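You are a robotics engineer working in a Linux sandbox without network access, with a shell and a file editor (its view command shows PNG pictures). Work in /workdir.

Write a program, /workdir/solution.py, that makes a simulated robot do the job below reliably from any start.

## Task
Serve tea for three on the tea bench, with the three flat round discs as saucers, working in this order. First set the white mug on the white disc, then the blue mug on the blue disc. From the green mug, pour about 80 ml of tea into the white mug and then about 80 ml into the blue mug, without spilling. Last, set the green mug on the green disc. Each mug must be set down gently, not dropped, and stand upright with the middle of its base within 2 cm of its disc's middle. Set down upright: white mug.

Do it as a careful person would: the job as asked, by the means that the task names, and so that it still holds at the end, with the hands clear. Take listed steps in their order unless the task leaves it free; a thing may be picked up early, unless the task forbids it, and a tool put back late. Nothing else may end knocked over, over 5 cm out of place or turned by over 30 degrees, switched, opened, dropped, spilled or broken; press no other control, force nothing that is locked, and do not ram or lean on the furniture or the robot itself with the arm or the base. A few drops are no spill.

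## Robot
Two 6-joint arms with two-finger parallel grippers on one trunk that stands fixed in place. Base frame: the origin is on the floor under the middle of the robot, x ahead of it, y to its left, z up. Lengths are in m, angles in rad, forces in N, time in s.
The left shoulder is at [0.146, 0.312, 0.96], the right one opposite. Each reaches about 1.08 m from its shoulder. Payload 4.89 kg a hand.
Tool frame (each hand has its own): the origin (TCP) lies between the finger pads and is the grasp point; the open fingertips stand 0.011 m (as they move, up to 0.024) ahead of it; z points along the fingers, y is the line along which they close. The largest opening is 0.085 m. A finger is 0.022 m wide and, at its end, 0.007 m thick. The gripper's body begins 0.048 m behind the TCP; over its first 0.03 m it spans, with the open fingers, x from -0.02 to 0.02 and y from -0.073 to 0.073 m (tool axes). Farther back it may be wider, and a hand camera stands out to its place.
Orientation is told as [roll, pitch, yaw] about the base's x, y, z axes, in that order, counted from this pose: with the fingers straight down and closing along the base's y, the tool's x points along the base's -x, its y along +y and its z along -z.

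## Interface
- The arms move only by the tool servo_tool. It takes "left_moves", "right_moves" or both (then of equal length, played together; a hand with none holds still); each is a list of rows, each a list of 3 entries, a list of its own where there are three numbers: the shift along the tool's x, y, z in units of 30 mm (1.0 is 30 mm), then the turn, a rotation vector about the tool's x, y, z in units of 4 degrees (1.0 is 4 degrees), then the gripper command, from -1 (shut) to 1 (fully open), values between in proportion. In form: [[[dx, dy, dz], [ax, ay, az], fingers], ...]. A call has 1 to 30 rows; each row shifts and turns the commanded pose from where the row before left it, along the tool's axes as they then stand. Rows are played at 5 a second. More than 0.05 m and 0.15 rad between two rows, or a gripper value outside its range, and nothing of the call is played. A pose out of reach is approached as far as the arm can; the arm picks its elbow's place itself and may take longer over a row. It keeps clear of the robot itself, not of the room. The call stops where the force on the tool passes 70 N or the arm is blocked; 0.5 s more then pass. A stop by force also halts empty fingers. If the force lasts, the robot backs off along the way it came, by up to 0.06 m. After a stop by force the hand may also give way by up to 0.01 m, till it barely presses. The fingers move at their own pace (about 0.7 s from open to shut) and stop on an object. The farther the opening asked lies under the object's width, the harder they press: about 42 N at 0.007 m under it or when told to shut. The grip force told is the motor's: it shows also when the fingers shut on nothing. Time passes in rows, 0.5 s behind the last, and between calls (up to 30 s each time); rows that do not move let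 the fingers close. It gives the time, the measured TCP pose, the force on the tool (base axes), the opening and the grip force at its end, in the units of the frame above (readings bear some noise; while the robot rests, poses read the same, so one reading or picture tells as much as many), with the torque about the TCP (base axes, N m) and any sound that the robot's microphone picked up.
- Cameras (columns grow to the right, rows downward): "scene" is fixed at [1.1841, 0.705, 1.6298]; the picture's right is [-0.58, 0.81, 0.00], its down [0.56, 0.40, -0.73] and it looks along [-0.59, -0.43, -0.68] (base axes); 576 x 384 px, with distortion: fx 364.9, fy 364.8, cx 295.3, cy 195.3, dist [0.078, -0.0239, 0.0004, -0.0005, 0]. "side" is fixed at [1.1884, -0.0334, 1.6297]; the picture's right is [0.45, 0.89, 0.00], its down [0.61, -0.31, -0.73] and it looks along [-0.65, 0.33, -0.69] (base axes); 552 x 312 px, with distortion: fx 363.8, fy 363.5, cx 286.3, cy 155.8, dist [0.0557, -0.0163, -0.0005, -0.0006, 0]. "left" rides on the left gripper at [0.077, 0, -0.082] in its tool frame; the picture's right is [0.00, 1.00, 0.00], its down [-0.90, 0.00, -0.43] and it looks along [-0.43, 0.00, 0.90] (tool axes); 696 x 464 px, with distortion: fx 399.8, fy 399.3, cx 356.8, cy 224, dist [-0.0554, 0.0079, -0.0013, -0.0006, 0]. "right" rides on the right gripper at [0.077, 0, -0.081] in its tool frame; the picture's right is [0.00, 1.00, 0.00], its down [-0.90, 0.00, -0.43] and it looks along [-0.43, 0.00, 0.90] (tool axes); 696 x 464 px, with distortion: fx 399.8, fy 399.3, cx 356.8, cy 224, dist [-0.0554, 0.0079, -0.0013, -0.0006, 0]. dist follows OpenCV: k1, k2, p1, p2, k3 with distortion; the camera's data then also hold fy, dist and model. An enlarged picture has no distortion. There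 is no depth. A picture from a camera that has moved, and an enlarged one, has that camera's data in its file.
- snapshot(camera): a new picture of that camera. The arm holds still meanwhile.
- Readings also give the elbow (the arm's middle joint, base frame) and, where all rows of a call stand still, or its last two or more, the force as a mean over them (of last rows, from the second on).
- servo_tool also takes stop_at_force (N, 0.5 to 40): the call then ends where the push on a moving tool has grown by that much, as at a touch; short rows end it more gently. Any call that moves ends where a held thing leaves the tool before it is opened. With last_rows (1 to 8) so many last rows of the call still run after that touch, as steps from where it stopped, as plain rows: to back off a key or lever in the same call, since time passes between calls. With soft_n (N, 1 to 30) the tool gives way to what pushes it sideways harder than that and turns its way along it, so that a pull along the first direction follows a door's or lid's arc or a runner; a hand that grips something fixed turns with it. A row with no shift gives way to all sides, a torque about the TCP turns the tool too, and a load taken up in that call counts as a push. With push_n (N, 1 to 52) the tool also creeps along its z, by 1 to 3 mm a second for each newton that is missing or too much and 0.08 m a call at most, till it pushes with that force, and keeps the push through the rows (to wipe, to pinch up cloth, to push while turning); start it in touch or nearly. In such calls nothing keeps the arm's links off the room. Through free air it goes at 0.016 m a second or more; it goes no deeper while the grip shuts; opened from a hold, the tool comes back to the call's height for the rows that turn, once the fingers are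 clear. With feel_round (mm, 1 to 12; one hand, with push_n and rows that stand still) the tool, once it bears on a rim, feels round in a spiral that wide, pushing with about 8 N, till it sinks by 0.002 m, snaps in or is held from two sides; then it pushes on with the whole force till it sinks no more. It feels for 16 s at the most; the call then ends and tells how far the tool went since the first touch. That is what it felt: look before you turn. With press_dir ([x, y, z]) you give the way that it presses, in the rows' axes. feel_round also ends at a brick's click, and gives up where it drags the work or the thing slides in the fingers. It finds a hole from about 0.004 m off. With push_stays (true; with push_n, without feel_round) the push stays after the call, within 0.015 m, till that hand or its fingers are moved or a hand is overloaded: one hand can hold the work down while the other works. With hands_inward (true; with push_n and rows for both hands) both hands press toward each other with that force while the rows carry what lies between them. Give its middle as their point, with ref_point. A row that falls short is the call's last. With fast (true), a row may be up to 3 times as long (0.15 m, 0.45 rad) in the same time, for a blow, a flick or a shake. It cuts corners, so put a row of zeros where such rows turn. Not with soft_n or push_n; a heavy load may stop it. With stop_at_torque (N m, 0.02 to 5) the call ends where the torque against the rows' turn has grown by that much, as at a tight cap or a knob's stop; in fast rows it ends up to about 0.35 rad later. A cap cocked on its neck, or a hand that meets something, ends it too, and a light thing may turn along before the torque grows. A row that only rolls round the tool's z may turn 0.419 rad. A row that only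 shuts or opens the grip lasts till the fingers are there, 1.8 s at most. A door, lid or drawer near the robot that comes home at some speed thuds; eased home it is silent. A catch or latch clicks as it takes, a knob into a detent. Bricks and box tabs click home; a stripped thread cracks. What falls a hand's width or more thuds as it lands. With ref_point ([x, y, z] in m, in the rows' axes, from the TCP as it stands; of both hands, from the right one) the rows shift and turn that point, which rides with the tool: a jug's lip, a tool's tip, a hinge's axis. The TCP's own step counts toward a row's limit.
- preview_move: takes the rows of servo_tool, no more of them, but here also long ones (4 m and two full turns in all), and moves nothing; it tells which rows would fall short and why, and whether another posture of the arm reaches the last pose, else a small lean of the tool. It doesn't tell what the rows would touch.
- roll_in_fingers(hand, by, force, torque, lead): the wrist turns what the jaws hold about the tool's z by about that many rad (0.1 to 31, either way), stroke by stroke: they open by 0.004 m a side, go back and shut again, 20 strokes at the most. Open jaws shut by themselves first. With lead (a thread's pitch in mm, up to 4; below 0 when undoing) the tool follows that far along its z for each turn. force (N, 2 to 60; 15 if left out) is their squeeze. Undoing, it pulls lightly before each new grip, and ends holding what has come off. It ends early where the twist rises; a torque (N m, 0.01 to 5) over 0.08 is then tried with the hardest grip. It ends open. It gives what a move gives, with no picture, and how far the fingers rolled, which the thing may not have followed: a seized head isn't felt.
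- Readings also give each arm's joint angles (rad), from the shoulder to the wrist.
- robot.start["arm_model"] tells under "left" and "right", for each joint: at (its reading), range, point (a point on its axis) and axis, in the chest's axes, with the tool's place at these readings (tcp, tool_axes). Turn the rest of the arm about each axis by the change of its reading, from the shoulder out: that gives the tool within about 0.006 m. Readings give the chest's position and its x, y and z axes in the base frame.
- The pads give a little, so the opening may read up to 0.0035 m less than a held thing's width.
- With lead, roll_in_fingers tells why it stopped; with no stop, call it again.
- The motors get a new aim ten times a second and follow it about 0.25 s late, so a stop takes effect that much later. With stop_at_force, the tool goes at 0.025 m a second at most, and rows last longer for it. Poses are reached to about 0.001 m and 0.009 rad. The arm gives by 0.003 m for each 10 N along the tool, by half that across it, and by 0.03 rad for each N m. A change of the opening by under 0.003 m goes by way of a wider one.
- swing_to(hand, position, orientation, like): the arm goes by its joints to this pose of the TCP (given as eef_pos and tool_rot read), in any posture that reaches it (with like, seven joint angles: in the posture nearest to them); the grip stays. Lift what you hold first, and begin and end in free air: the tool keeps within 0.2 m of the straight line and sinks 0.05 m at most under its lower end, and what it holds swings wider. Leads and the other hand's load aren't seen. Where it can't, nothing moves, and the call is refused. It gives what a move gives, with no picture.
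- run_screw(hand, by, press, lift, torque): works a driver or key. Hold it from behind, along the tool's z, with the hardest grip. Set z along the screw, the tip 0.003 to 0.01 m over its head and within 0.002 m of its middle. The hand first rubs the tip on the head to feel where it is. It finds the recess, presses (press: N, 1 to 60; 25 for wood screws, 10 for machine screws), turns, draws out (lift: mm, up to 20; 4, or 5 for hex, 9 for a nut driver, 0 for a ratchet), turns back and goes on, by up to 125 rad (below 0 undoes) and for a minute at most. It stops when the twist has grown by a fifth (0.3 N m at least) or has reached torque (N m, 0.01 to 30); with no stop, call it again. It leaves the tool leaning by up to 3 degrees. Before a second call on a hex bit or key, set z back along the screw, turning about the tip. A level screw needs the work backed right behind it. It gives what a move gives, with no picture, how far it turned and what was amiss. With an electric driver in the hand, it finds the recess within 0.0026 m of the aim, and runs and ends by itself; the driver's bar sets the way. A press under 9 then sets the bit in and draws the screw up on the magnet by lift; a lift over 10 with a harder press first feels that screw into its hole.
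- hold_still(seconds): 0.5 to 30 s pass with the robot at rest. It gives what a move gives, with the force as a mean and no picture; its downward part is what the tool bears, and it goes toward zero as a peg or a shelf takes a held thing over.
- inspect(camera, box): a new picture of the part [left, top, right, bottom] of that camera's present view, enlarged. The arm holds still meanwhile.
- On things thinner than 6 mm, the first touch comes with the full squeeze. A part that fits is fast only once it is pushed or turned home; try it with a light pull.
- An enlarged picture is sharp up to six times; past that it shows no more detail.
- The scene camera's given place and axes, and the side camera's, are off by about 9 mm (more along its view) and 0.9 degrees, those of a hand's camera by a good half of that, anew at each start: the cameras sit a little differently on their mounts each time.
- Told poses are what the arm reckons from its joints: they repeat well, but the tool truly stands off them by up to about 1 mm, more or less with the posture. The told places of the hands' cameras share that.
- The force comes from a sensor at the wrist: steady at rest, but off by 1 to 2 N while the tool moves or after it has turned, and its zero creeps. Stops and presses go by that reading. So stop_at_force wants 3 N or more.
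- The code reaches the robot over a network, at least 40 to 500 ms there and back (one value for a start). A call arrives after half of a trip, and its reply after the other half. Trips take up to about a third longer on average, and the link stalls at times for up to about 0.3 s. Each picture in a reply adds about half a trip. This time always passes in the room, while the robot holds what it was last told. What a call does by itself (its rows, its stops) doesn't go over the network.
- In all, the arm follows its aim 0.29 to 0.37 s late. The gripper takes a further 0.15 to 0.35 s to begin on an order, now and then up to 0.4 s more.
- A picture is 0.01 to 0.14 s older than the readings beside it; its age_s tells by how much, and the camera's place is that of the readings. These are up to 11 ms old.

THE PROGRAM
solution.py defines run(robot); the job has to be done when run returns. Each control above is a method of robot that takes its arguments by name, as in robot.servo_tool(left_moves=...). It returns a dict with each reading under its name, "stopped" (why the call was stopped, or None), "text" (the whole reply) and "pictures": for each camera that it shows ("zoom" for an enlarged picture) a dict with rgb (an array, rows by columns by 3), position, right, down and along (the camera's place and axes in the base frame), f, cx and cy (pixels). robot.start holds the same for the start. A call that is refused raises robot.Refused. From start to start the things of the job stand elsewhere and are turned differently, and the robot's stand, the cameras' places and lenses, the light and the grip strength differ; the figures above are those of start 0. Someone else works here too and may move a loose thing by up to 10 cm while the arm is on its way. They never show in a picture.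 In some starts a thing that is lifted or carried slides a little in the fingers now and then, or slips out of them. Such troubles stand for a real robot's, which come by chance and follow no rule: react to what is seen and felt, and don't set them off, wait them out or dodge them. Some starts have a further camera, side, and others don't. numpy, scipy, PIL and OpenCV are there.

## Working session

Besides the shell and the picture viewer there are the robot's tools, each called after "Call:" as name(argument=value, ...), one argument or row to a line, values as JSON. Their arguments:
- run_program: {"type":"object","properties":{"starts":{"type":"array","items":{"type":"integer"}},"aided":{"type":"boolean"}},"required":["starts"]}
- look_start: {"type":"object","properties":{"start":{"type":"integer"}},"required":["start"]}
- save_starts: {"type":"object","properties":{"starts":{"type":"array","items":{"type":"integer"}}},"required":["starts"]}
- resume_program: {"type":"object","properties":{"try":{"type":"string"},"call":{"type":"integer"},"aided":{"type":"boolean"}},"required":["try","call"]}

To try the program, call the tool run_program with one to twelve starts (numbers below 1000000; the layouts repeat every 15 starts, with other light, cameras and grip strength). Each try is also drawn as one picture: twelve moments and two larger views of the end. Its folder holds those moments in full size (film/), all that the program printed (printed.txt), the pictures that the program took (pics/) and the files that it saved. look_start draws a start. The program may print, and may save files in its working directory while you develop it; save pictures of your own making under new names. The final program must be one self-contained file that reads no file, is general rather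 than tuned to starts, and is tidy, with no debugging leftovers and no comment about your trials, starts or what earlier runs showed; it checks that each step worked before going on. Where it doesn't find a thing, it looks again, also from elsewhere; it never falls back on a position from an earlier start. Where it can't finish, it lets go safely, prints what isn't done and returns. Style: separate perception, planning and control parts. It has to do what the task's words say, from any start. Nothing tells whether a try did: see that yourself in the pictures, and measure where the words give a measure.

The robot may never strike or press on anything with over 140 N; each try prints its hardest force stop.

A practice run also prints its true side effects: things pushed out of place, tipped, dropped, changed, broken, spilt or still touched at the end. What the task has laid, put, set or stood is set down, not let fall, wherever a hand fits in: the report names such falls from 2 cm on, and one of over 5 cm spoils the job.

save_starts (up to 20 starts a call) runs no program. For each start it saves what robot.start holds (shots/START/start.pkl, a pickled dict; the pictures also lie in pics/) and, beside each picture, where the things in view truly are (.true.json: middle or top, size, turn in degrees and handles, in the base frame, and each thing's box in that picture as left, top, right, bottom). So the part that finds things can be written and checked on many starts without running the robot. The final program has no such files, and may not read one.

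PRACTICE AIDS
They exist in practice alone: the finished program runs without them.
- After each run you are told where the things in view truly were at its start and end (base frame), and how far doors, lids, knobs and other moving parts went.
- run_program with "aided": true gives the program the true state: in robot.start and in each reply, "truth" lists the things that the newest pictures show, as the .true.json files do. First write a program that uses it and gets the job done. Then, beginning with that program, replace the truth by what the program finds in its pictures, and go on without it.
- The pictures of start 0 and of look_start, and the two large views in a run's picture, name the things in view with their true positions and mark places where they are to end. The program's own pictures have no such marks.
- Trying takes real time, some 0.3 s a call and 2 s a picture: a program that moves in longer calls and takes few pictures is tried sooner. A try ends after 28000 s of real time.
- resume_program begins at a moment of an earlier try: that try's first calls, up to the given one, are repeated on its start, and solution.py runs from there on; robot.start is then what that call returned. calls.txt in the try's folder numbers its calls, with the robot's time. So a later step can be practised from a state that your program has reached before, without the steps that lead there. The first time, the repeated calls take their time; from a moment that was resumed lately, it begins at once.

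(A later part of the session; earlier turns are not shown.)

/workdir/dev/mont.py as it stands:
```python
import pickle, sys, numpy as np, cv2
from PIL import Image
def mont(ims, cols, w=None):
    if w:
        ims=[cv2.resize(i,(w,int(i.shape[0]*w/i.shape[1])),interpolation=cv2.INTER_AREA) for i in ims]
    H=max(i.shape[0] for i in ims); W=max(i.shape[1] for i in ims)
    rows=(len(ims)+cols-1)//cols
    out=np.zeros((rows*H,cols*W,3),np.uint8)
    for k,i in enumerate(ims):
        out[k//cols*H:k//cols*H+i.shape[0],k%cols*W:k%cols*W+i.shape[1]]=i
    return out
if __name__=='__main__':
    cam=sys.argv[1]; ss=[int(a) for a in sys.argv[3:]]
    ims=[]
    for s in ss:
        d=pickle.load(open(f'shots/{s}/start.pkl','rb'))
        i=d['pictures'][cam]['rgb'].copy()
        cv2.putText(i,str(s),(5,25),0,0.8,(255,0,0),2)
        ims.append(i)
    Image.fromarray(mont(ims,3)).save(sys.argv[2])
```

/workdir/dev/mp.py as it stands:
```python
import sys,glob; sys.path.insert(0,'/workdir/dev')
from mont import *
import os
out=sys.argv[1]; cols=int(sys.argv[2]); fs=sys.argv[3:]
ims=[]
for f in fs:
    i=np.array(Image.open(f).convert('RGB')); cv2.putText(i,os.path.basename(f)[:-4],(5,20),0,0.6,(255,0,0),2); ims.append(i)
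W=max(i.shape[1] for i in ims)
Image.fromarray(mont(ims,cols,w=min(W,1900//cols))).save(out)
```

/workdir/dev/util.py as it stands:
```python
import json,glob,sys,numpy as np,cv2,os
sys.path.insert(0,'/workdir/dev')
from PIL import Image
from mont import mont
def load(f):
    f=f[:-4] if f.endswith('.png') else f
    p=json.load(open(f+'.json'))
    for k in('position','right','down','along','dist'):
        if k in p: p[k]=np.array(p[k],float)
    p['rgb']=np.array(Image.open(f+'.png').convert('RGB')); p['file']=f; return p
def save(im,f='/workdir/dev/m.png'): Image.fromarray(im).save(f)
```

View /workdir/dev/m.png

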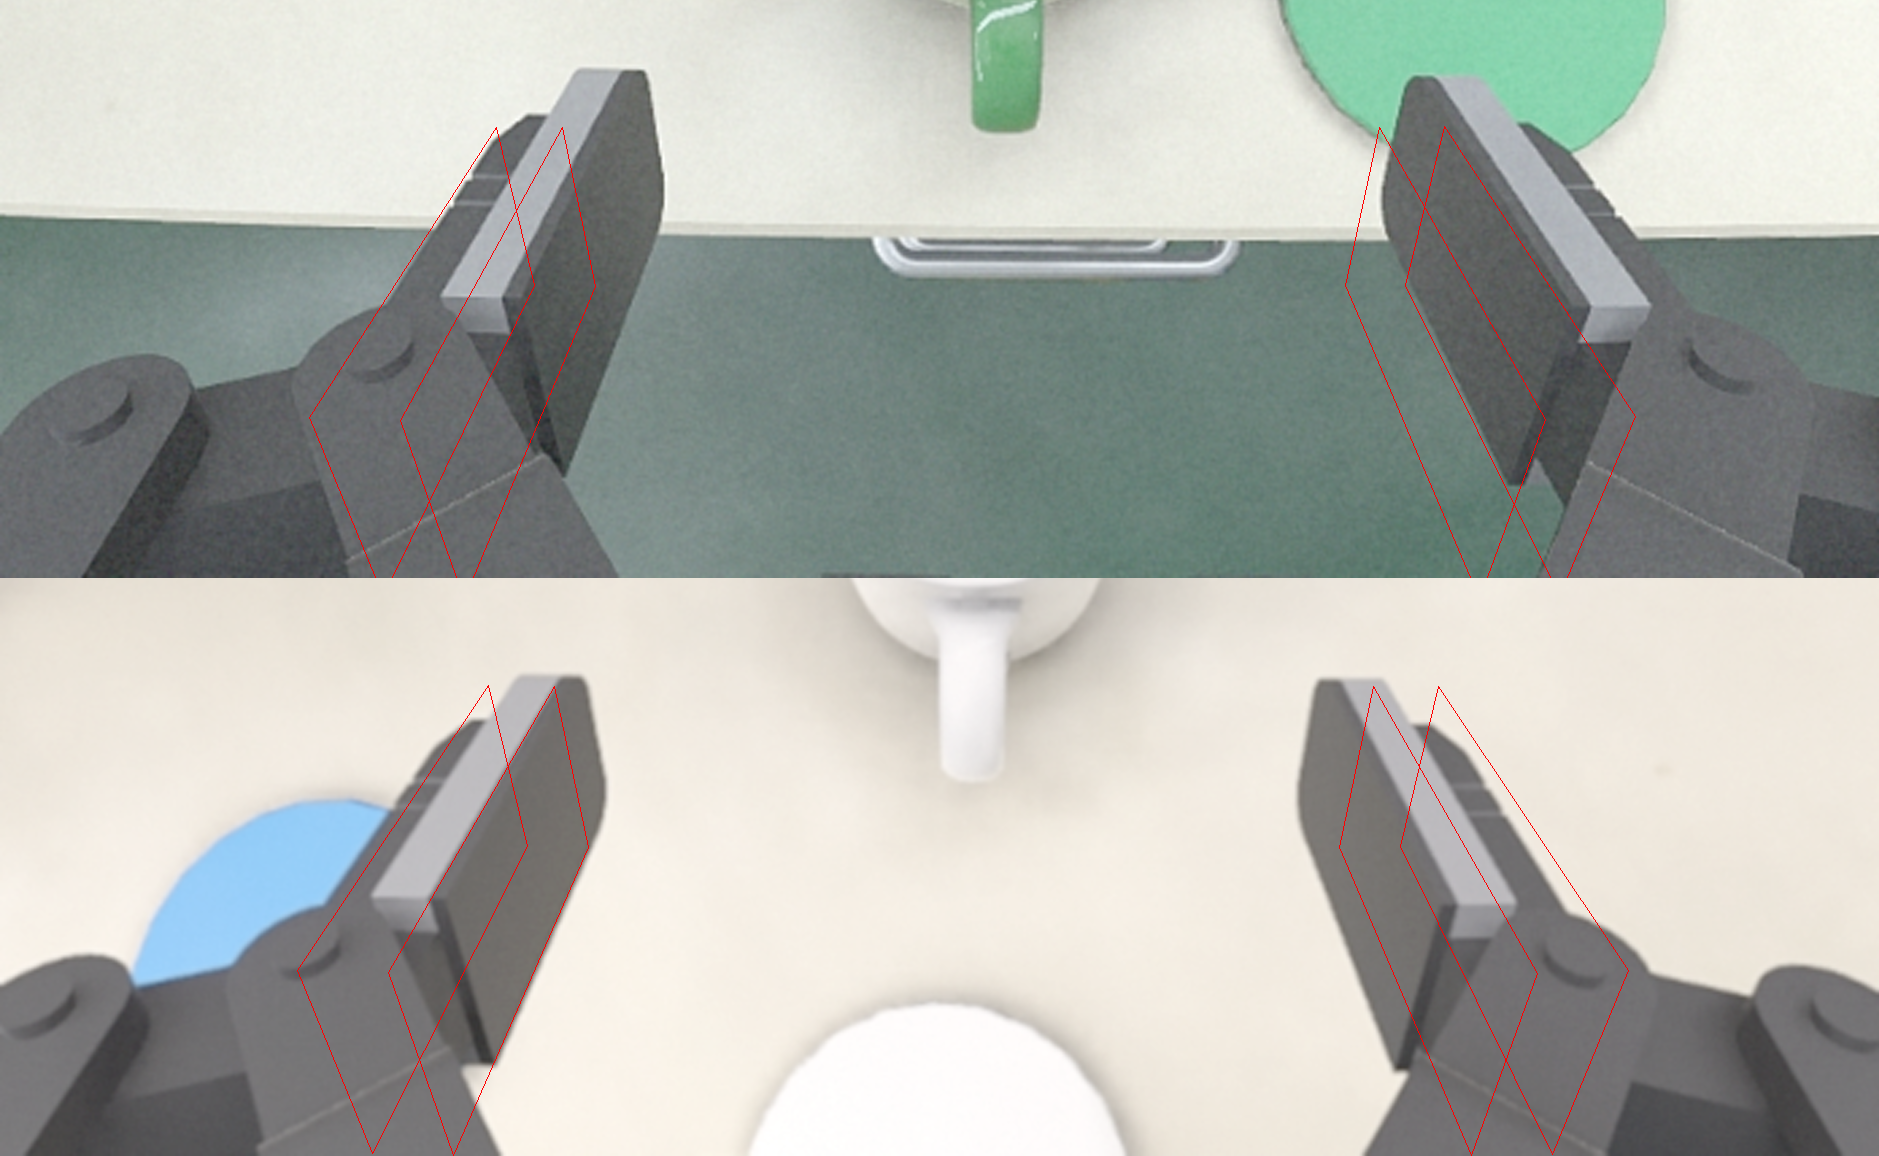

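```bash
cd /workdir && python dev/mp.py dev/m.png 3 $(ls runs/009_start1/pics/*.png | grep -v 000_); cat runs/009_start1/pics/004*.json
```

```text
{"position": [0.5496, 0.5606, 1.3297], "right": [0.0011, -1.0, 0.0021], "down": [-0.9109, -0.002, -0.4128], "along": [0.4128, -0.0014, -0.9109], "f": 399.8, "cx": 356.8, "cy": 224.0, "fy": 399.3, "dist": [-0.0554, 0.0079, -0.0013, -0.0006, 0], "model": "radial", "age_s": 0.039}
```

View /workdir/dev/m.png

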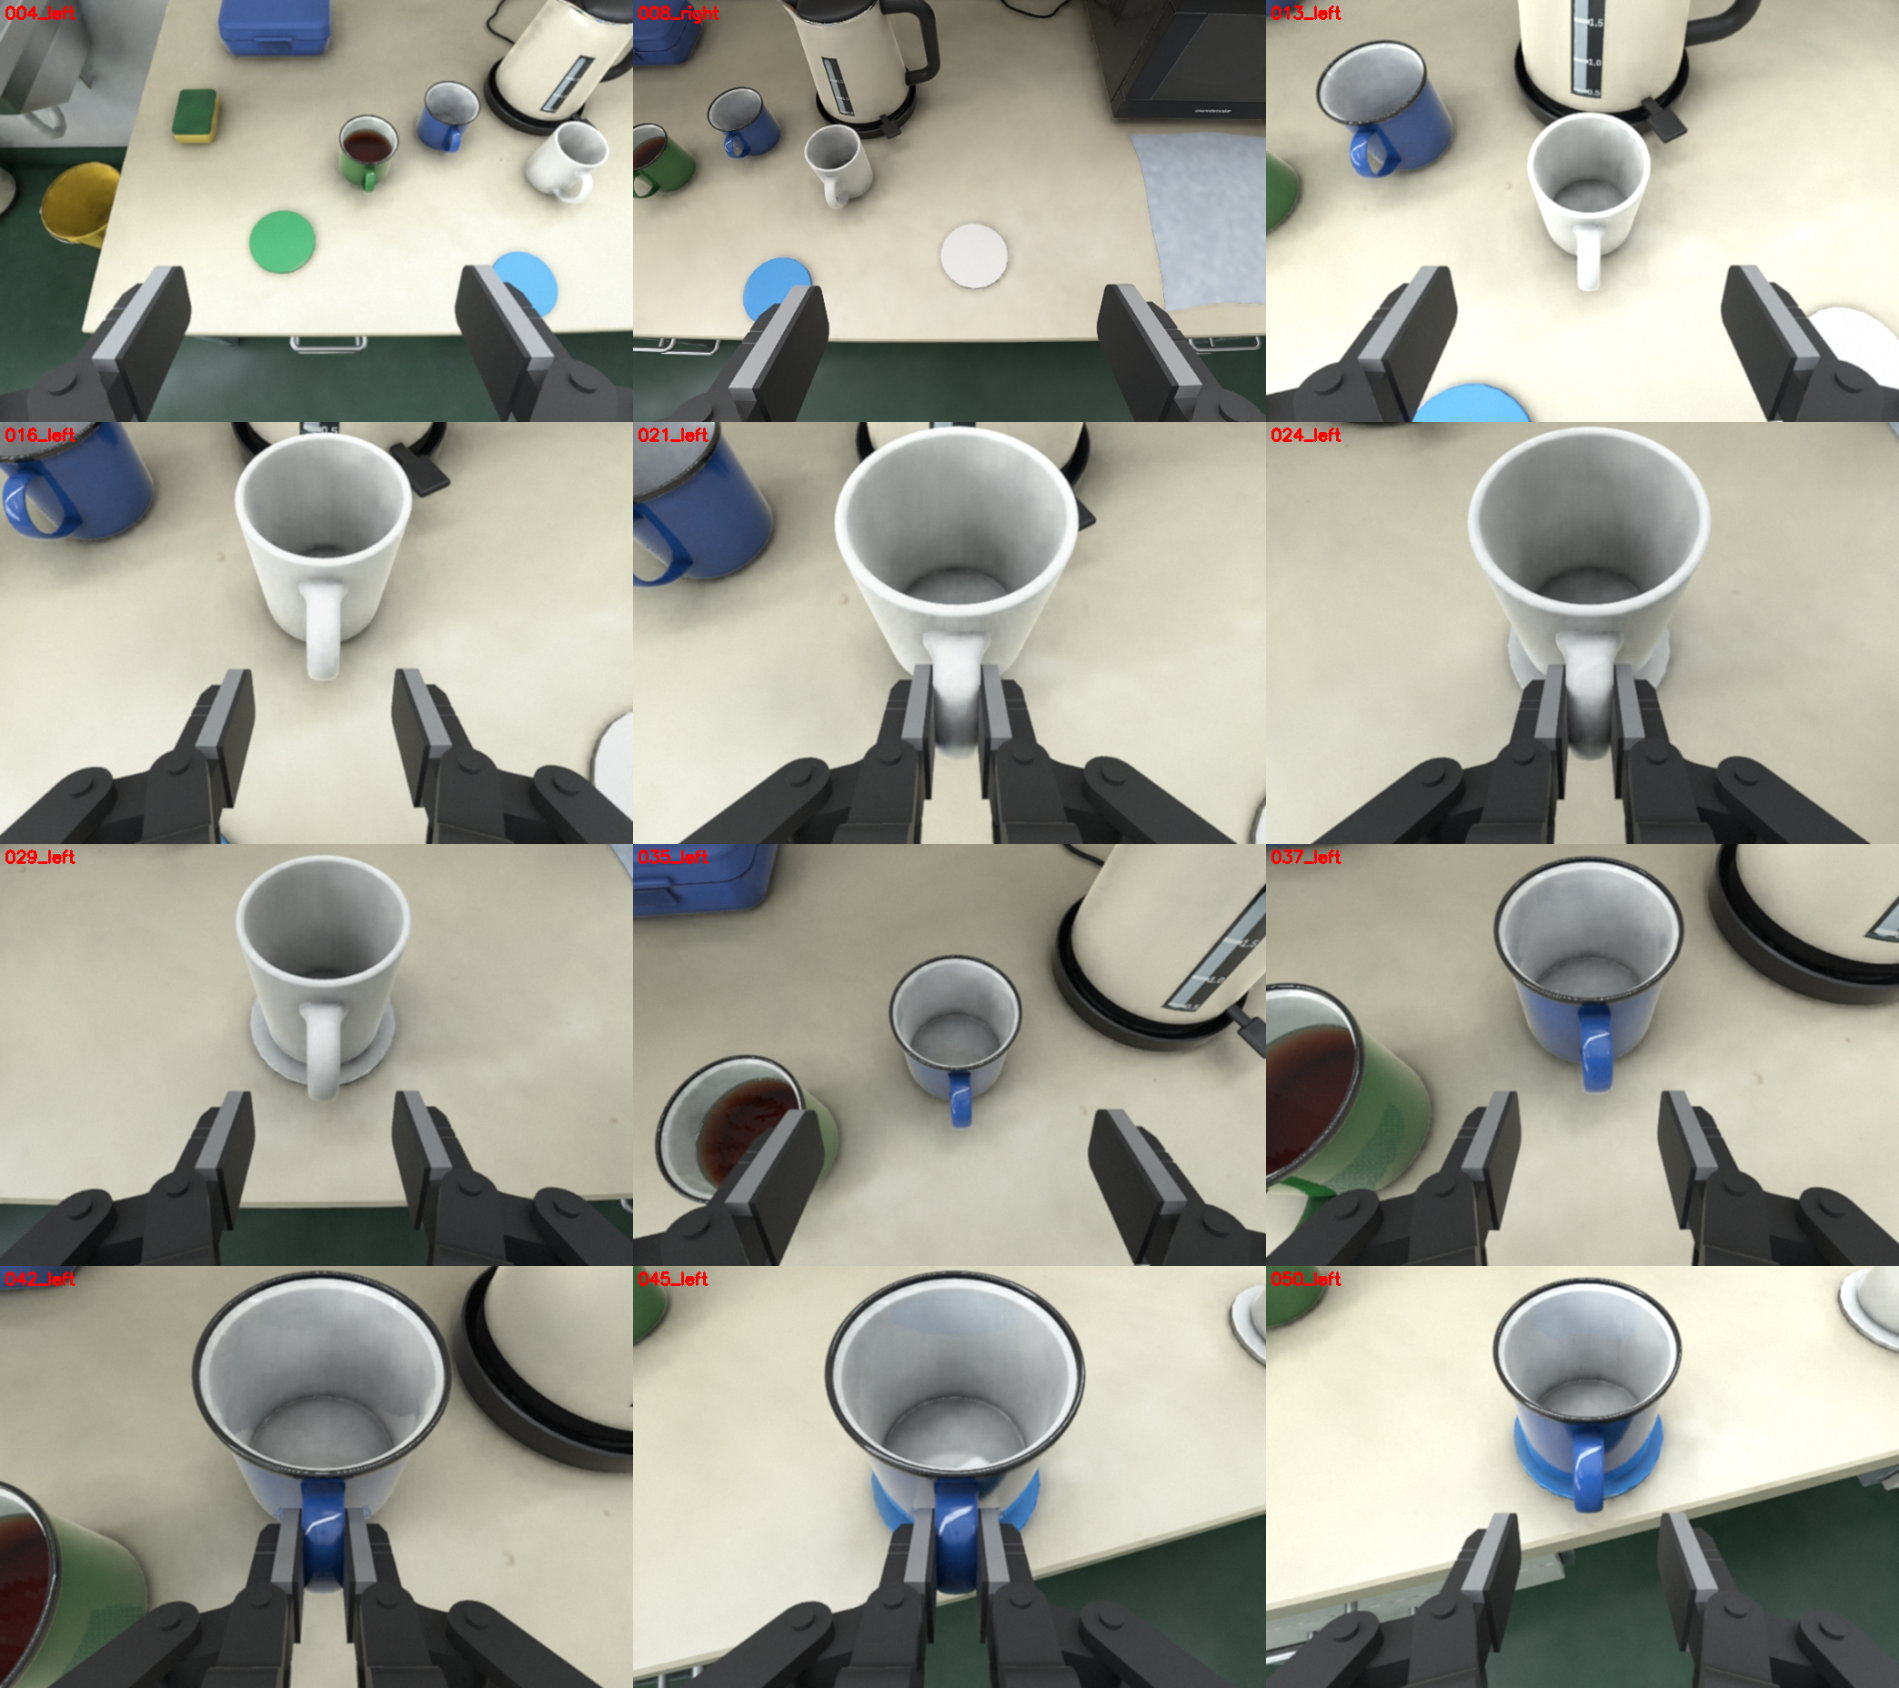

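```bash
cd /workdir && cat > dev/data.py <<'EOF'
import json,glob,sys,pickle,numpy as np
sys.path.insert(0,'/workdir/dev')
from util import *
def shots9(n):
    d=f'/workdir/runs/009_start{n}'
    log=json.load(open(d+'/log.json')); fs=[f for f in sorted(glob.glob(d+'/pics/*.png')) if '/000_' not in f]
    assert len(fs)==len(log)
    for l,f in zip(log,fs): l['file']=f; l['n']=n
    return log
ALL=[l for n in range(1,13) for l in shots9(n)]
def pick(tag,hand=None): return [l for l in ALL if l['tag']==tag and hand in(None,l['hand'])]
def show(ims,cols,out='/workdir/dev/m.png',W=1900):
    Image.fromarray(mont(ims,cols,w=W//cols)).save(out)
if __name__=='__main__':
    show([load(l['file'])['rgb'] for l in pick(sys.argv[1],sys.argv[2] if len(sys.argv)>2 else None)],4)
EOF
python dev/data.py survey; cp dev/m.png dev/m1.png; python dev/data.py "pre white"
```

```text
(no output)
```

View /workdir/dev/m1.png

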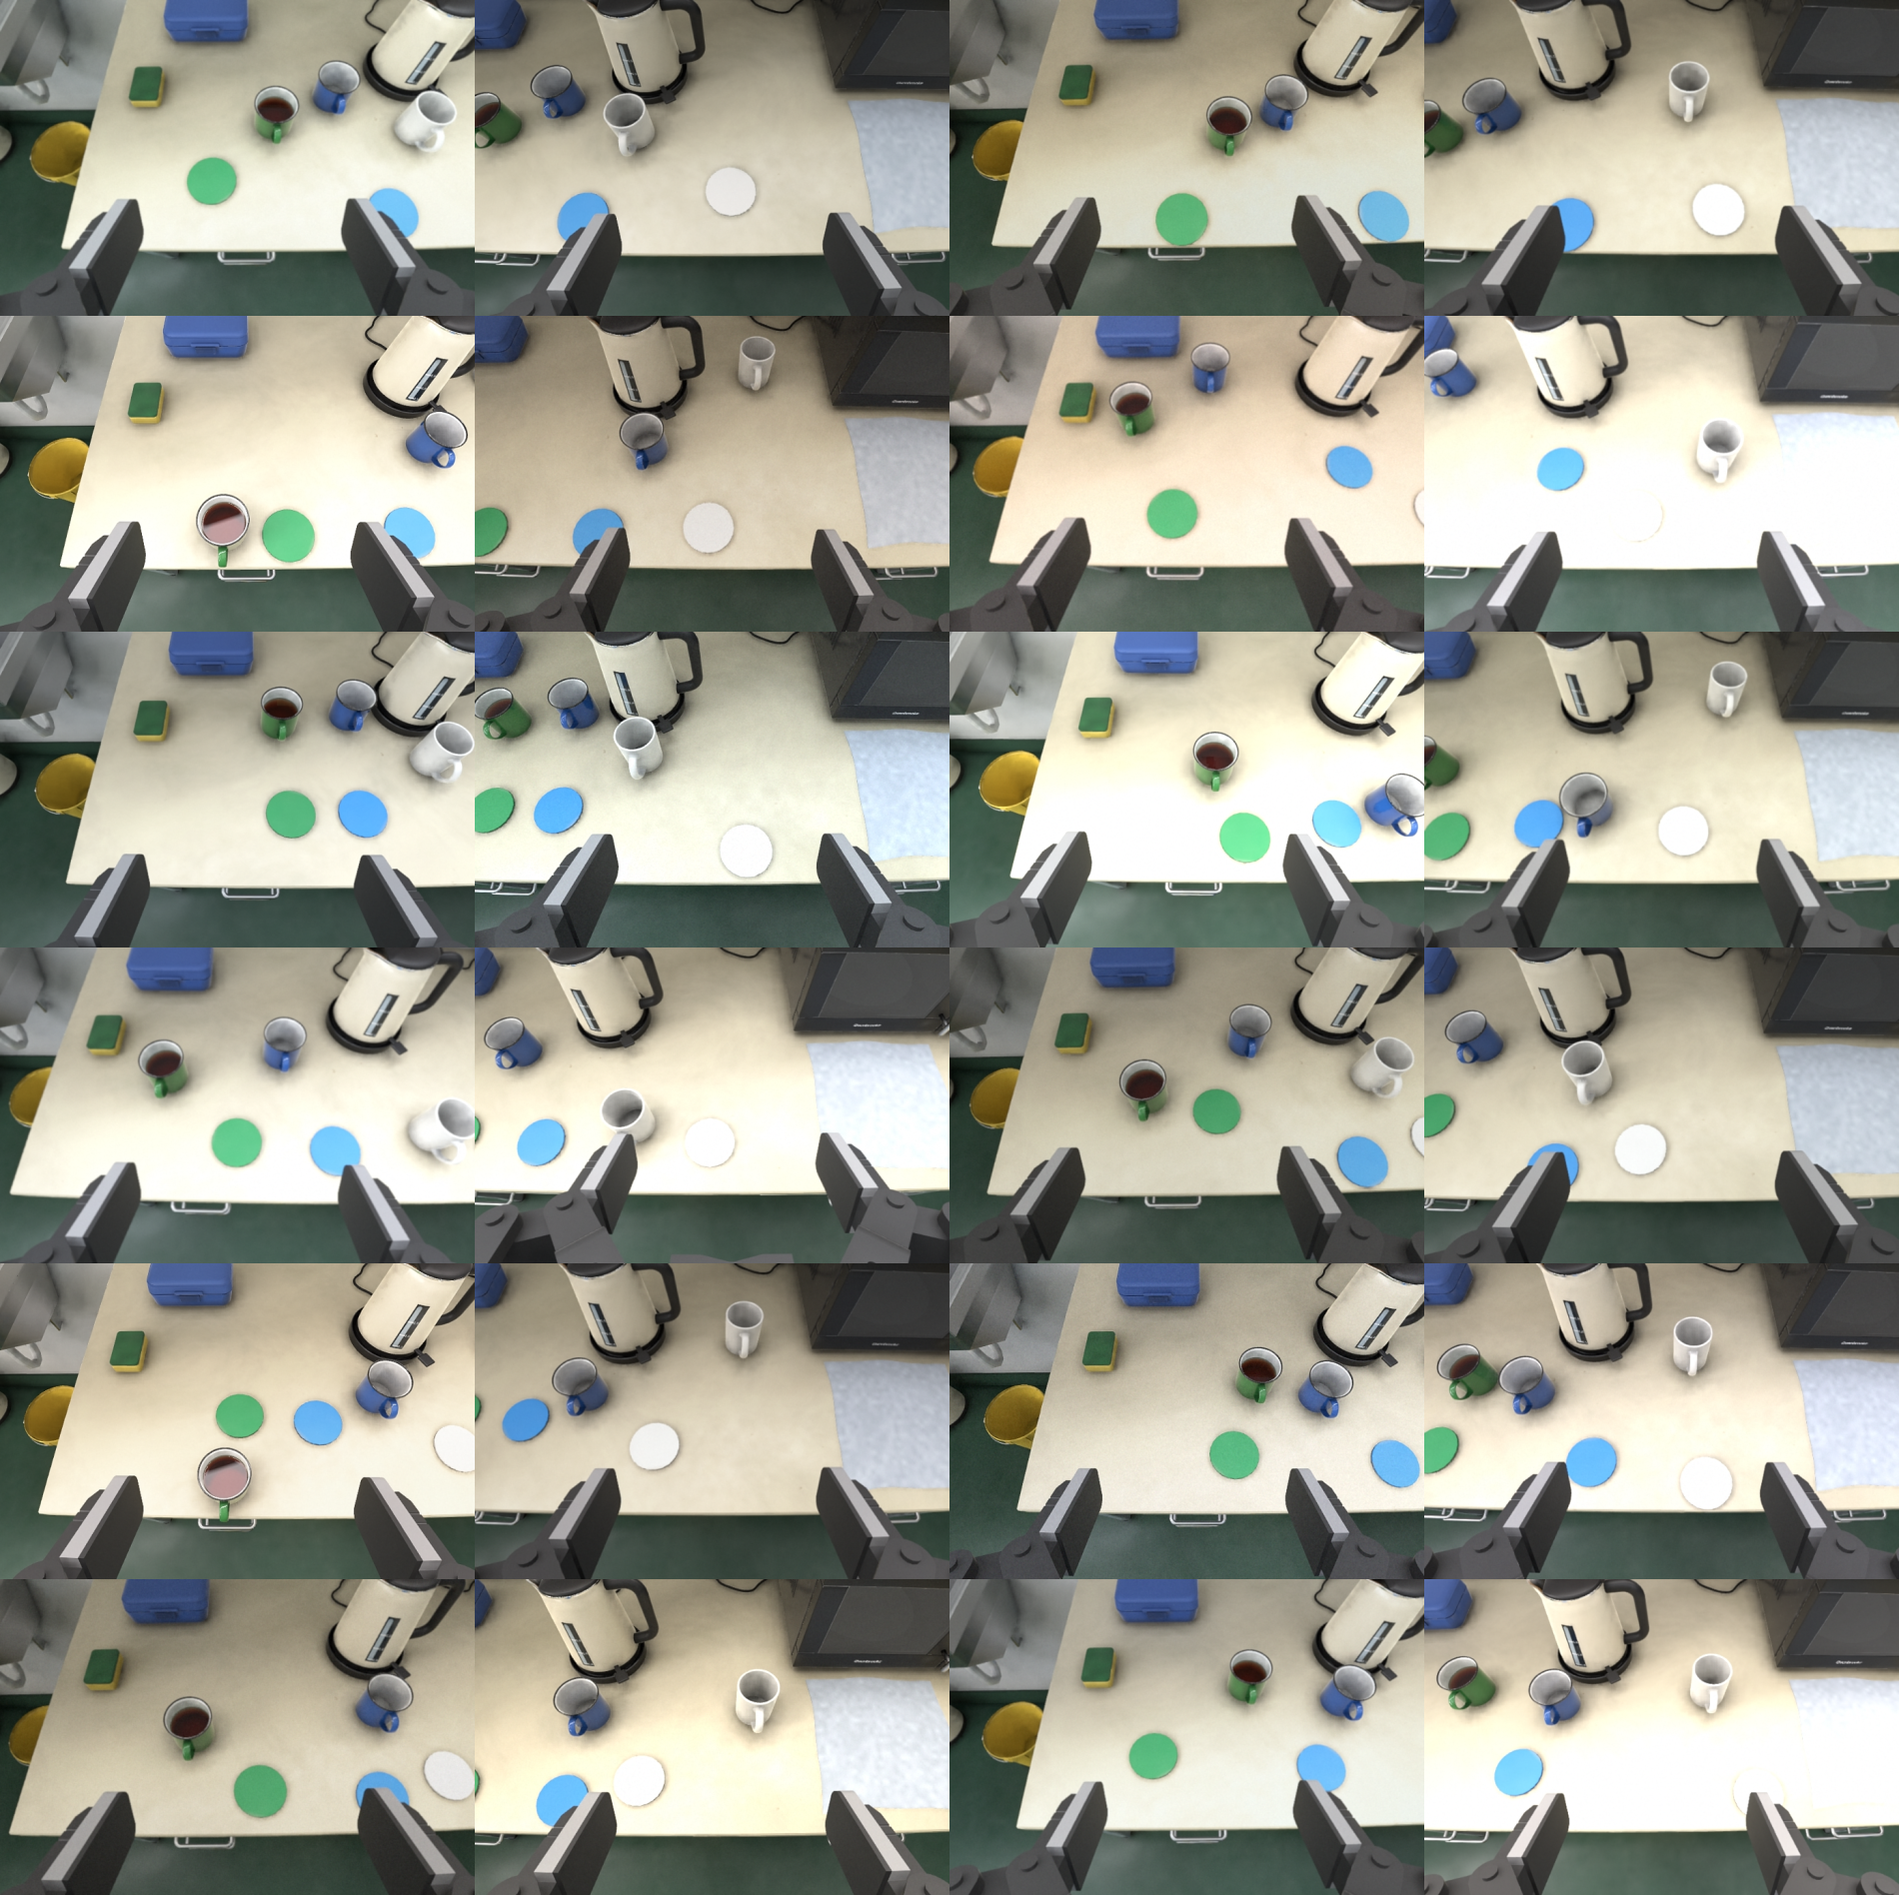

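View /workdir/dev/m.png

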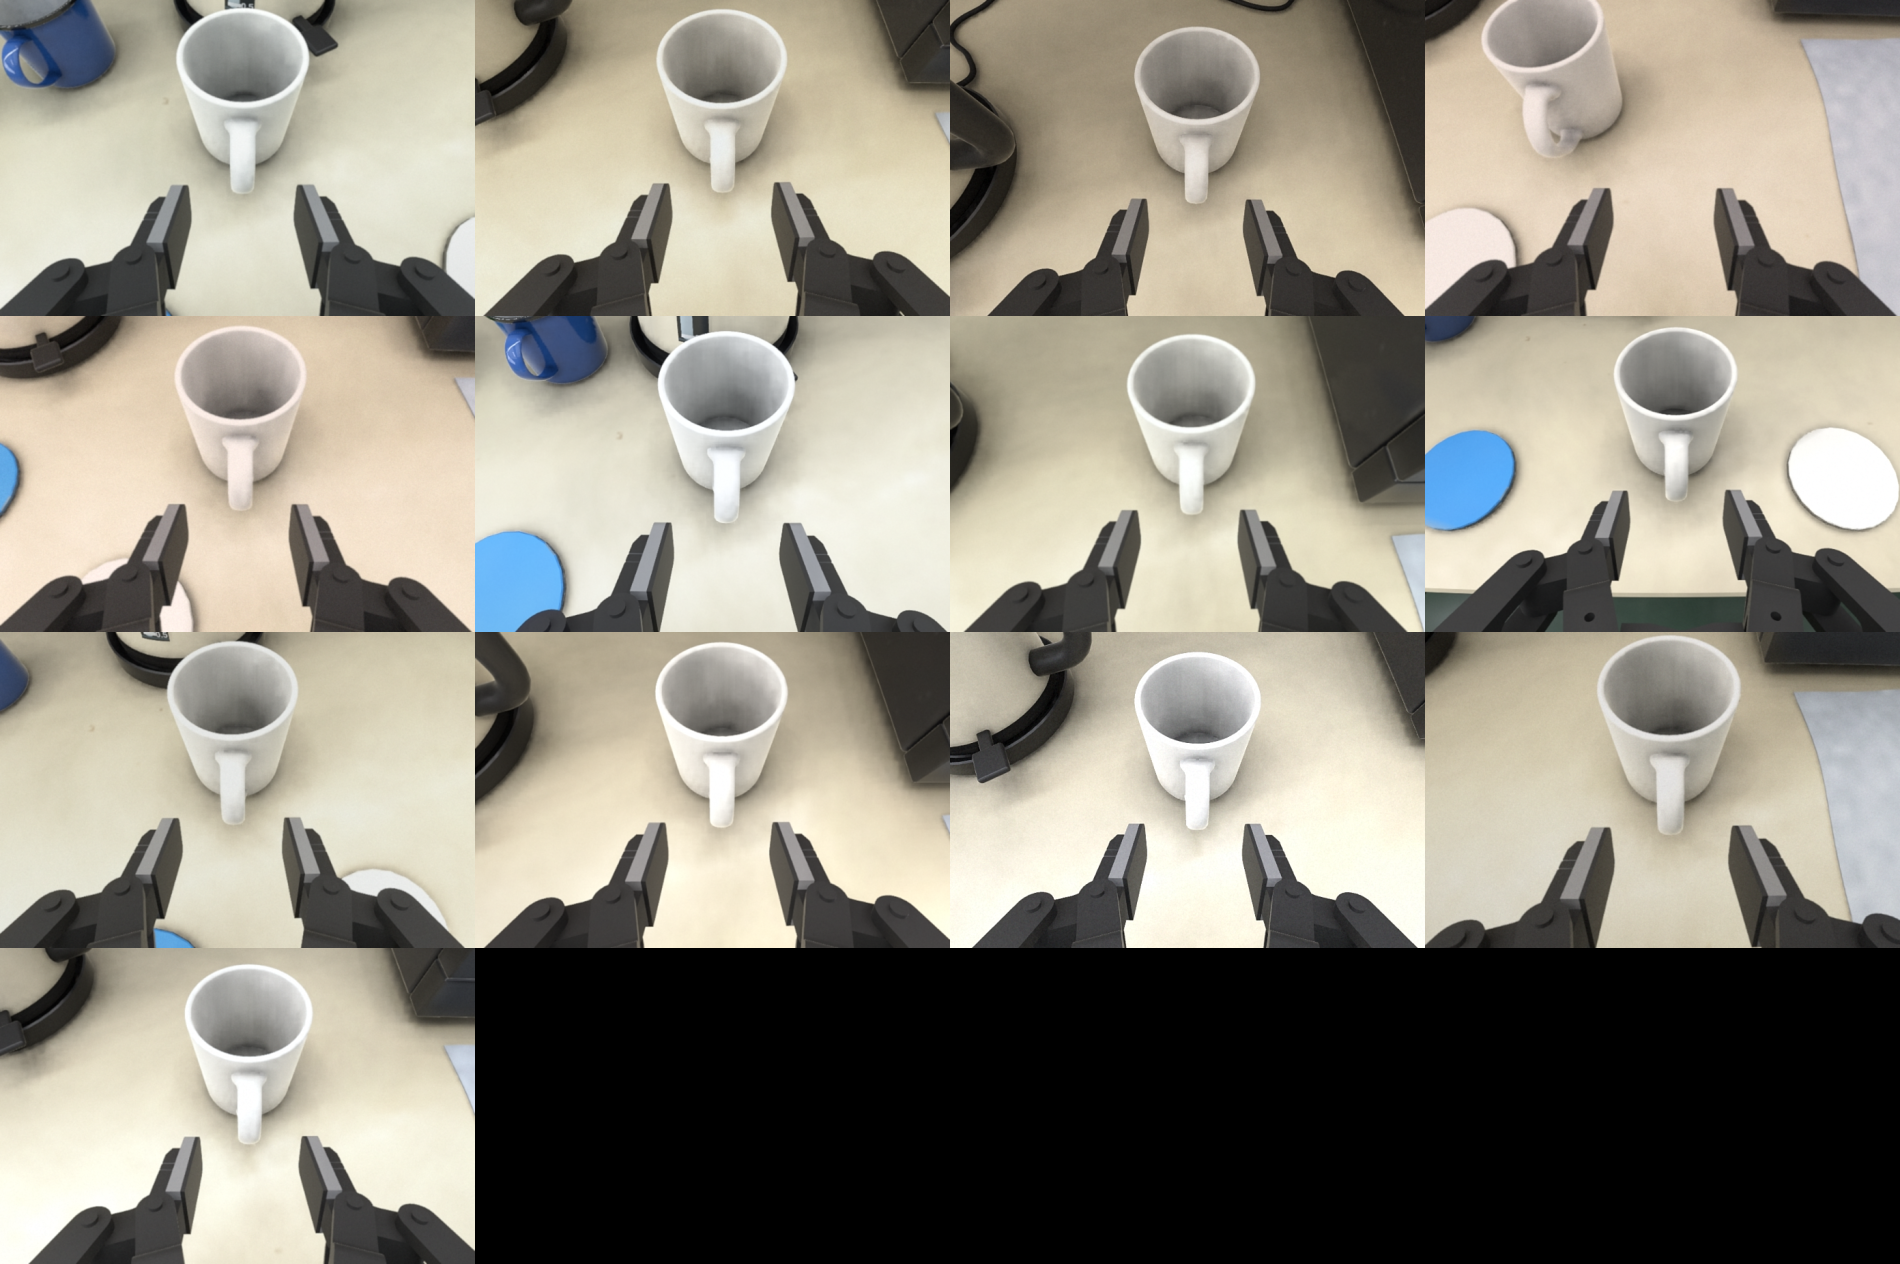

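```bash
cd /workdir && ls runs/002_start0/pics runs/003_start0/pics runs/007_start0/pics runs/008_start0/pics | grep png | tr '\n' ' '; python - <<'EOF'
import sys; sys.path.insert(0,'dev')
from data import *
for n in (4,12,3):
    for l in shots9(n):
        im=load(l['file'])['rgb']; print(n,l['tag'],l['hand'],im.mean().round(), (im.min(2)>=253).mean().round(2))
for f in sorted(glob.glob('runs/00[23]_start0/pics/*.png')):
    p=load(f); print(f[5:],p['rgb'].shape,p['rgb'].mean().round(),p['f'])
for l in shots9(4): print(l['tag'],l['truth']['white mug']['centre'],l['truth']['white mug']['yaw'])
EOF
```

```text
000_left.png 000_right.png 000_scene.png 000_side.png 004_left.png 006_left.png 008_left.png 009_zoom.png 010_scene.png 011_side.png 012_zoom.png 013_zoom.png 000_left.png 000_right.png 000_scene.png 000_side.png 002_zoom.png 003_scene.png 005_zoom.png 008_zoom.png 010_zoom.png 014_zoom.png 015_scene.png 017_zoom.png 020_zoom.png 021_right.png 022_scene.png 000_left.png 000_right.png 000_scene.png 000_side.png 005_left.png 007_left.png 011_left.png 013_left.png 017_left.png 021_left.png 022_zoom.png 024_left.png 025_zoom.png 027_left.png 029_zoom.png 031_left.png 032_zoom.png 033_zoom.png 035_left.png 036_zoom.png 038_left.png 039_zoom.png 042_left.png 043_zoom.png 044_zoom.png 046_left.png 047_zoom.png 049_left.png 050_zoom.png 053_left.png 054_zoom.png 058_left.png 059_zoom.png 000_left.png 000_right.png 000_scene.png 000_side.png 008_left.png 016_zoom.png 018_zoom.png 021_zoom.png 025_left.png 026_zoom.png 4 survey left 159.0 0.0
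4 survey right 189.0 0.27
4 look white left 178.0 0.0
4 pre white left 170.0 0.0
4 trouble white left 174.0 0.0
4 look white left 176.0 0.0
4 pre white left 177.0 0.0
4 held white left 174.0 0.0
4 hover white left 175.0 0.0
4 after white left 166.0 0.0
4 look blue left 130.0 0.0
4 pre blue left 149.0 0.0
4 held blue left 121.0 0.0
4 hover blue left 178.0 0.0
4 after blue left 188.0 0.0
12 survey left 146.0 0.0
12 survey right 175.0 0.21
12 look white left 167.0 0.0
12 pre white left 179.0 0.01
12 held white left 158.0 0.0
12 hover white left 175.0 0.0
12 after white left 181.0 0.07
12 look blue right 188.0 0.0
12 pre blue right 185.0 0.0
12 held blue right 178.0 0.0
12 hover blue right 199.0 0.0
12 after blue right 184.0 0.0
3 survey left 163.0 0.01
3 survey right 131.0 0.0
3 look white right 127.0 0.0
3 pre white right 128.0 0.0
3 held white right 118.0 0.0
3 hover white right 167.0 0.0
3 after white right 157.0 0.0
3 look blue left 202.0 0.0
3 pre blue left 201.0 0.02
3 held blue left 189.0 0.01
3 hover blue left 175.0 0.01
3 after blue left 164.0 0.01
002_start0/pics/000_left.png (464, 696, 3) 107.0 399.8
002_start0/pics/000_right.png (464, 696, 3) 116.0 399.8
002_start0/pics/000_scene.png (384, 576, 3) 125.0 364.9
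002_start0/pics/000_side.png (312, 552, 3) 130.0 363.8
002_start0/pics/004_left.png (464, 696, 3) 115.0 399.8
002_start0/pics/006_left.png (464, 696, 3) 135.0 399.8
002_start0/pics/008_left.png (464, 696, 3) 147.0 399.8
002_start0/pics/009_zoom.png (460, 696, 3) 181.0 725.3
002_start0/pics/010_scene.png (384, 576, 3) 128.0 364.9
002_start0/pics/011_side.png (312, 552, 3) 130.0 363.8
002_start0/pics/012_zoom.png (384, 576, 3) 162.0 1579.6
002_start0/pics/013_zoom.png (315, 552, 3) 180.0 885.8
003_start0/pics/000_left.png (464, 696, 3) 107.0 399.8
003_start0/pics/000_right.png (464, 696, 3) 116.0 399.8
003_start0/pics/000_scene.png (384, 576, 3) 125.0 364.9
003_start0/pics/000_side.png (312, 552, 3) 130.0 363.8
003_start0/pics/002_zoom.png (460, 696, 3) 127.0 948.1
003_start0/pics/003_scene.png (384, 576, 3) 127.0 364.9
003_start0/pics/005_zoom.png (460, 696, 3) 145.0 1000.1
003_start0/pics/008_zoom.png (460, 696, 3) 185.0 1007.5
003_start0/pics/010_zoom.png (460, 696, 3) 174.0 834.5
003_start0/pics/014_zoom.png (460, 696, 3) 136.0 823.0
003_start0/pics/015_scene.png (384, 576, 3) 129.0 364.9
003_start0/pics/017_zoom.png (460, 696, 3) 199.0 1073.3
003_start0/pics/020_zoom.png (460, 696, 3) 189.0 797.0
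003_start0/pics/021_right.png (464, 696, 3) 168.0 399.8
003_start0/pics/022_scene.png (384, 576, 3) 130.0 364.9
survey [0.797, -0.105, 0.847] 180.0
survey [0.797, -0.105, 0.847] 180.0
look white [0.797, -0.105, 0.847] 180.0
pre white [0.823, -0.024, 0.847] -179.0
trouble white [0.823, -0.024, 0.847] -179.0
look white [0.823, -0.024, 0.847] -179.0
pre white [0.823, -0.024, 0.847] -179.0
held white [0.823, -0.023, 0.873] -179.0
hover white [0.67, 0.058, 0.873] 178.0
after white [0.67, 0.058, 0.853] 178.0
look blue [0.67, 0.058, 0.853] 178.0
pre blue [0.67, 0.058, 0.853] 178.0
held blue [0.67, 0.058, 0.853] 178.0
hover blue [0.67, 0.058, 0.853] 178.0
after blue [0.67, 0.058, 0.853] 178.0
```

```bash
cd /workdir && python dev/mp.py dev/m.png 4 runs/002_start0/pics/{008_left,009_zoom,010_scene,012_zoom}.png runs/007_start0/pics/{007_left,021_left,022_zoom,024_left,025_zoom,031_left,042_left,058_left}.png runs/008_start0/pics/{008_left,025_left,026_zoom}.png runs/008_start15/pics/025_left.png
```

```text
(no output)
```

View /workdir/dev/m.png

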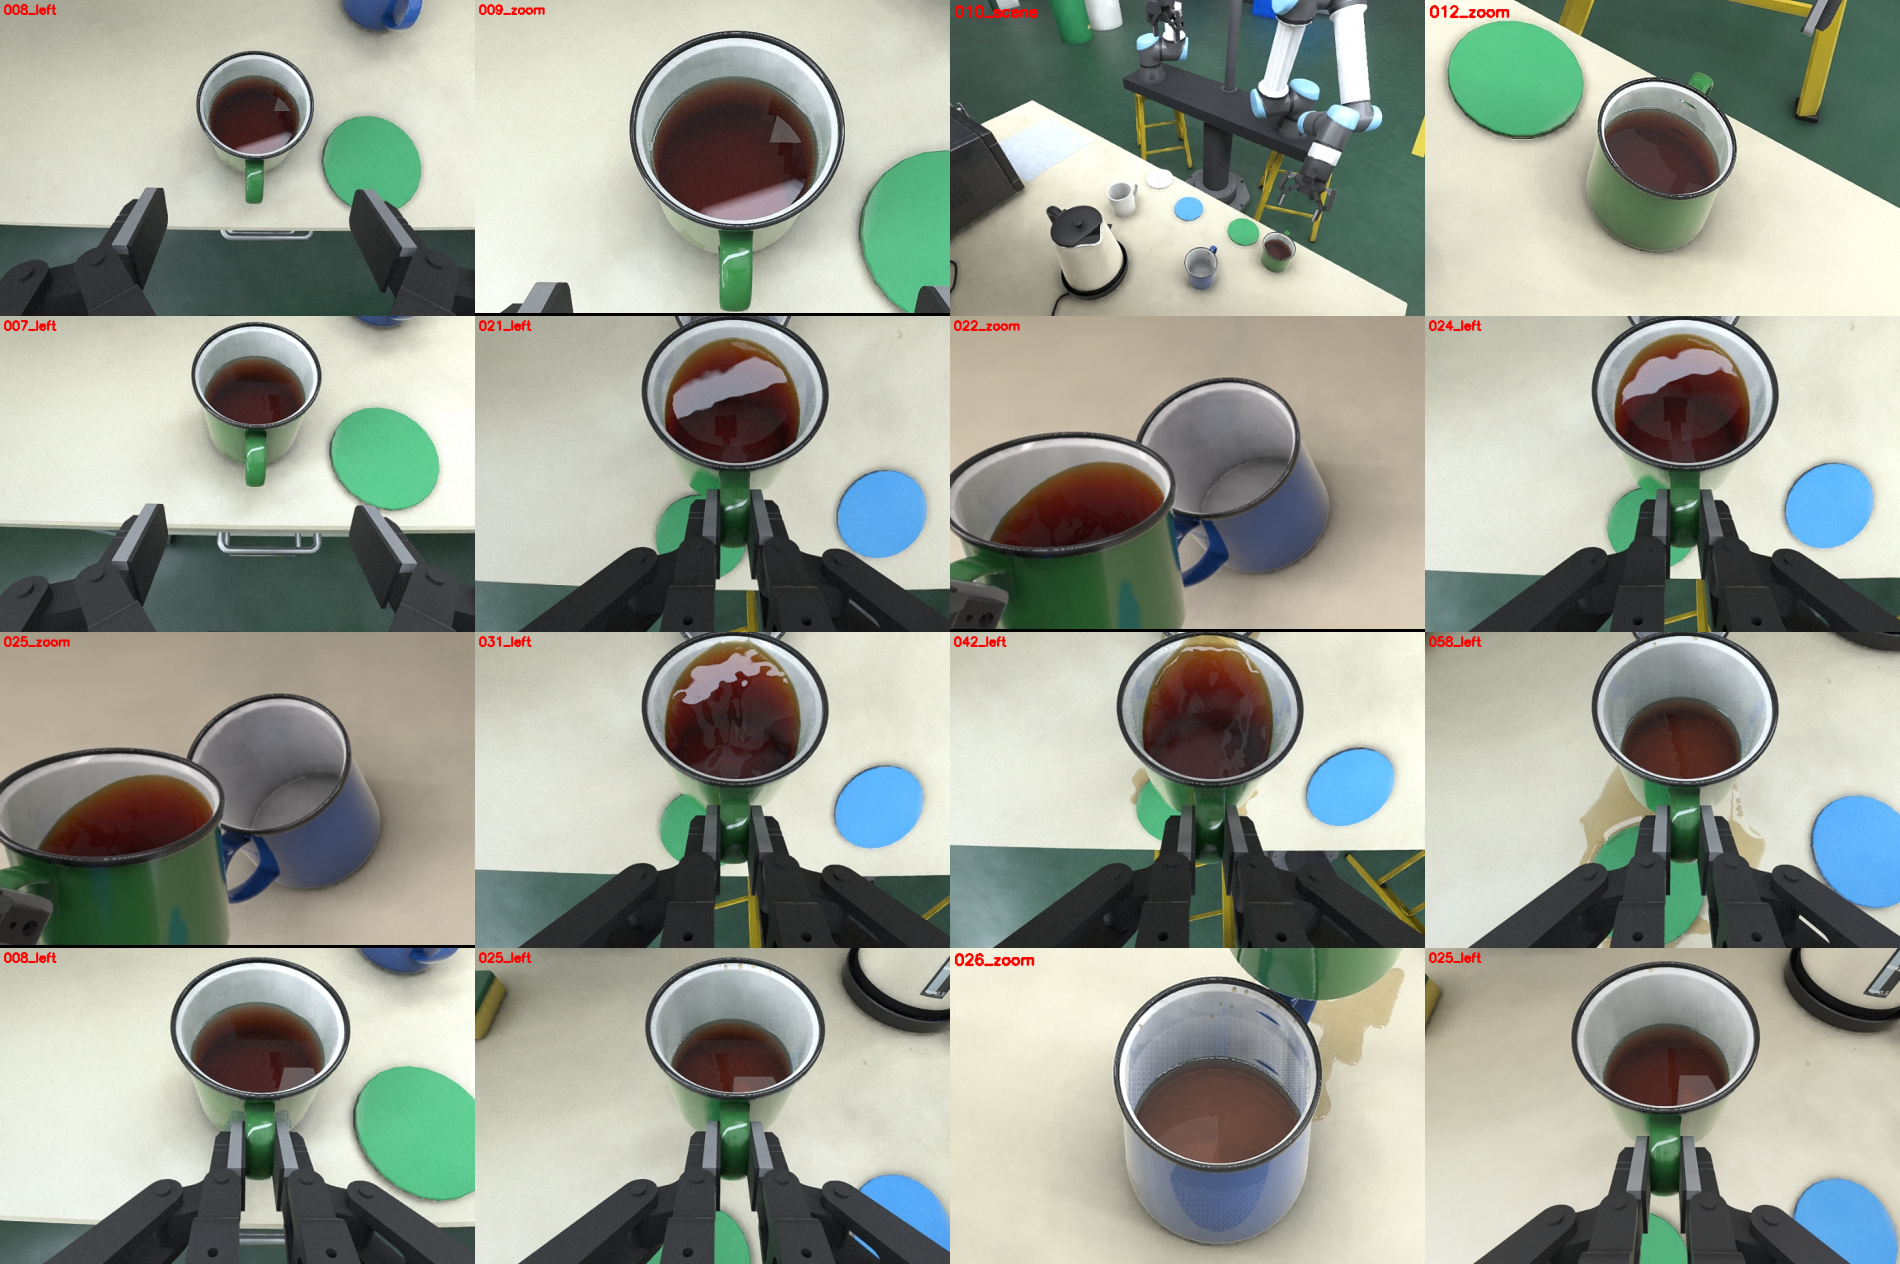

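```bash
cd /workdir && python - <<'EOF'
import sys; sys.path.insert(0,'dev')
from data import *
def pr(p,P):
    q=(P-p['position'])@np.stack([p['right'],p['down'],p['along']],1)
    return cv2.projectPoints(q.reshape(-1,3),np.zeros(3),np.zeros(3),np.array([[p['f'],0,p['cx']],[0,p.get('fy',p['f']),p['cy']],[0,0,1]]),p.get('dist',np.zeros(5)))[0].reshape(-1,2)
for a,b in (('002_start0/pics/008_left','002_start0/pics/009_zoom'),('002_start0/pics/010_scene','002_start0/pics/012_zoom'),('002_start0/pics/011_side','002_start0/pics/013_zoom')):
    A,B=load('runs/'+a),load('runs/'+b)
    h,w=B['rgb'].shape[:2]
    uv=np.array([(u,v) for v in (30,h//2,h-30) for u in (30,w//4,w//2,w-30)])
    rays=B['along']+(uv[:,:1]-B['cx'])/B['f']*B['right']+(uv[:,1:]-B['cy'])/B['f']*B['down']
    ua=pr(A,B['position']+rays).round().astype(int)
    print([(int(cv2.blur(A['rgb'],(3,3))[y,x,1]),int(cv2.blur(B['rgb'],(7,7))[v,u,1])) for (x,y),(u,v) in zip(ua,uv)])
import pickle
s=pickle.load(open('shots/0/start.pkl','rb'))
print(s.keys()); print({k:(v if k!='rgb' else v.dtype) for k,v in s['pictures']['left'].items()})
ims=[]
for l in pick('survey')[:6]:
    im=load(l['file'])['rgb']; ims.append(cv2.resize(im[270:464,50:250],None,fx=3,fy=3,interpolation=cv2.INTER_CUBIC))
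show(ims,3)
EOF
```

```text
[(189, 212), (195, 219), (211, 227), (174, 187), (219, 243), (219, 240), (29, 33), (169, 179), (230, 254), (213, 236), (174, 192), (53, 57)]
[(246, 250), (241, 235), (83, 83), (105, 106), (227, 233), (209, 212), (49, 48), (103, 105), (215, 222), (226, 234), (218, 228), (244, 253)]
[(117, 116), (114, 112), (133, 132), (141, 140), (253, 254), (198, 155), (223, 220), (206, 202), (254, 250), (246, 238), (102, 98), (174, 172)]
dict_keys(['stopped', 'text', 'clock', 'left_eef_pos', 'left_tool_rot', 'left_ft_force', 'left_ft_torque', 'left_finger_gap', 'left_finger_force', 'left_joint angles', 'left_elbow', 'right_eef_pos', 'right_tool_rot', 'right_ft_force', 'right_ft_torque', 'right_finger_gap', 'right_finger_force', 'right_joint angles', 'right_elbow', 'chest position', 'chest axes', 'pictures', 'arm_model'])
{'position': array([0.2934, 0.4941, 1.2693]), 'right': array([ 2.e-03,  1.e+00, -2.e-04]), 'down': array([ 0.9027, -0.0018,  0.4301]), 'along': array([ 0.4301, -0.0011, -0.9027]), 'f': 399.8, 'cx': 356.8, 'cy': 224.0, 'fy': 399.3, 'dist': array([-0.0554,  0.0079, -0.0013, -0.0006,  0.    ]), 'model': 'radial', 'age_s': 0.111, 'rgb': dtype('uint8')}
```

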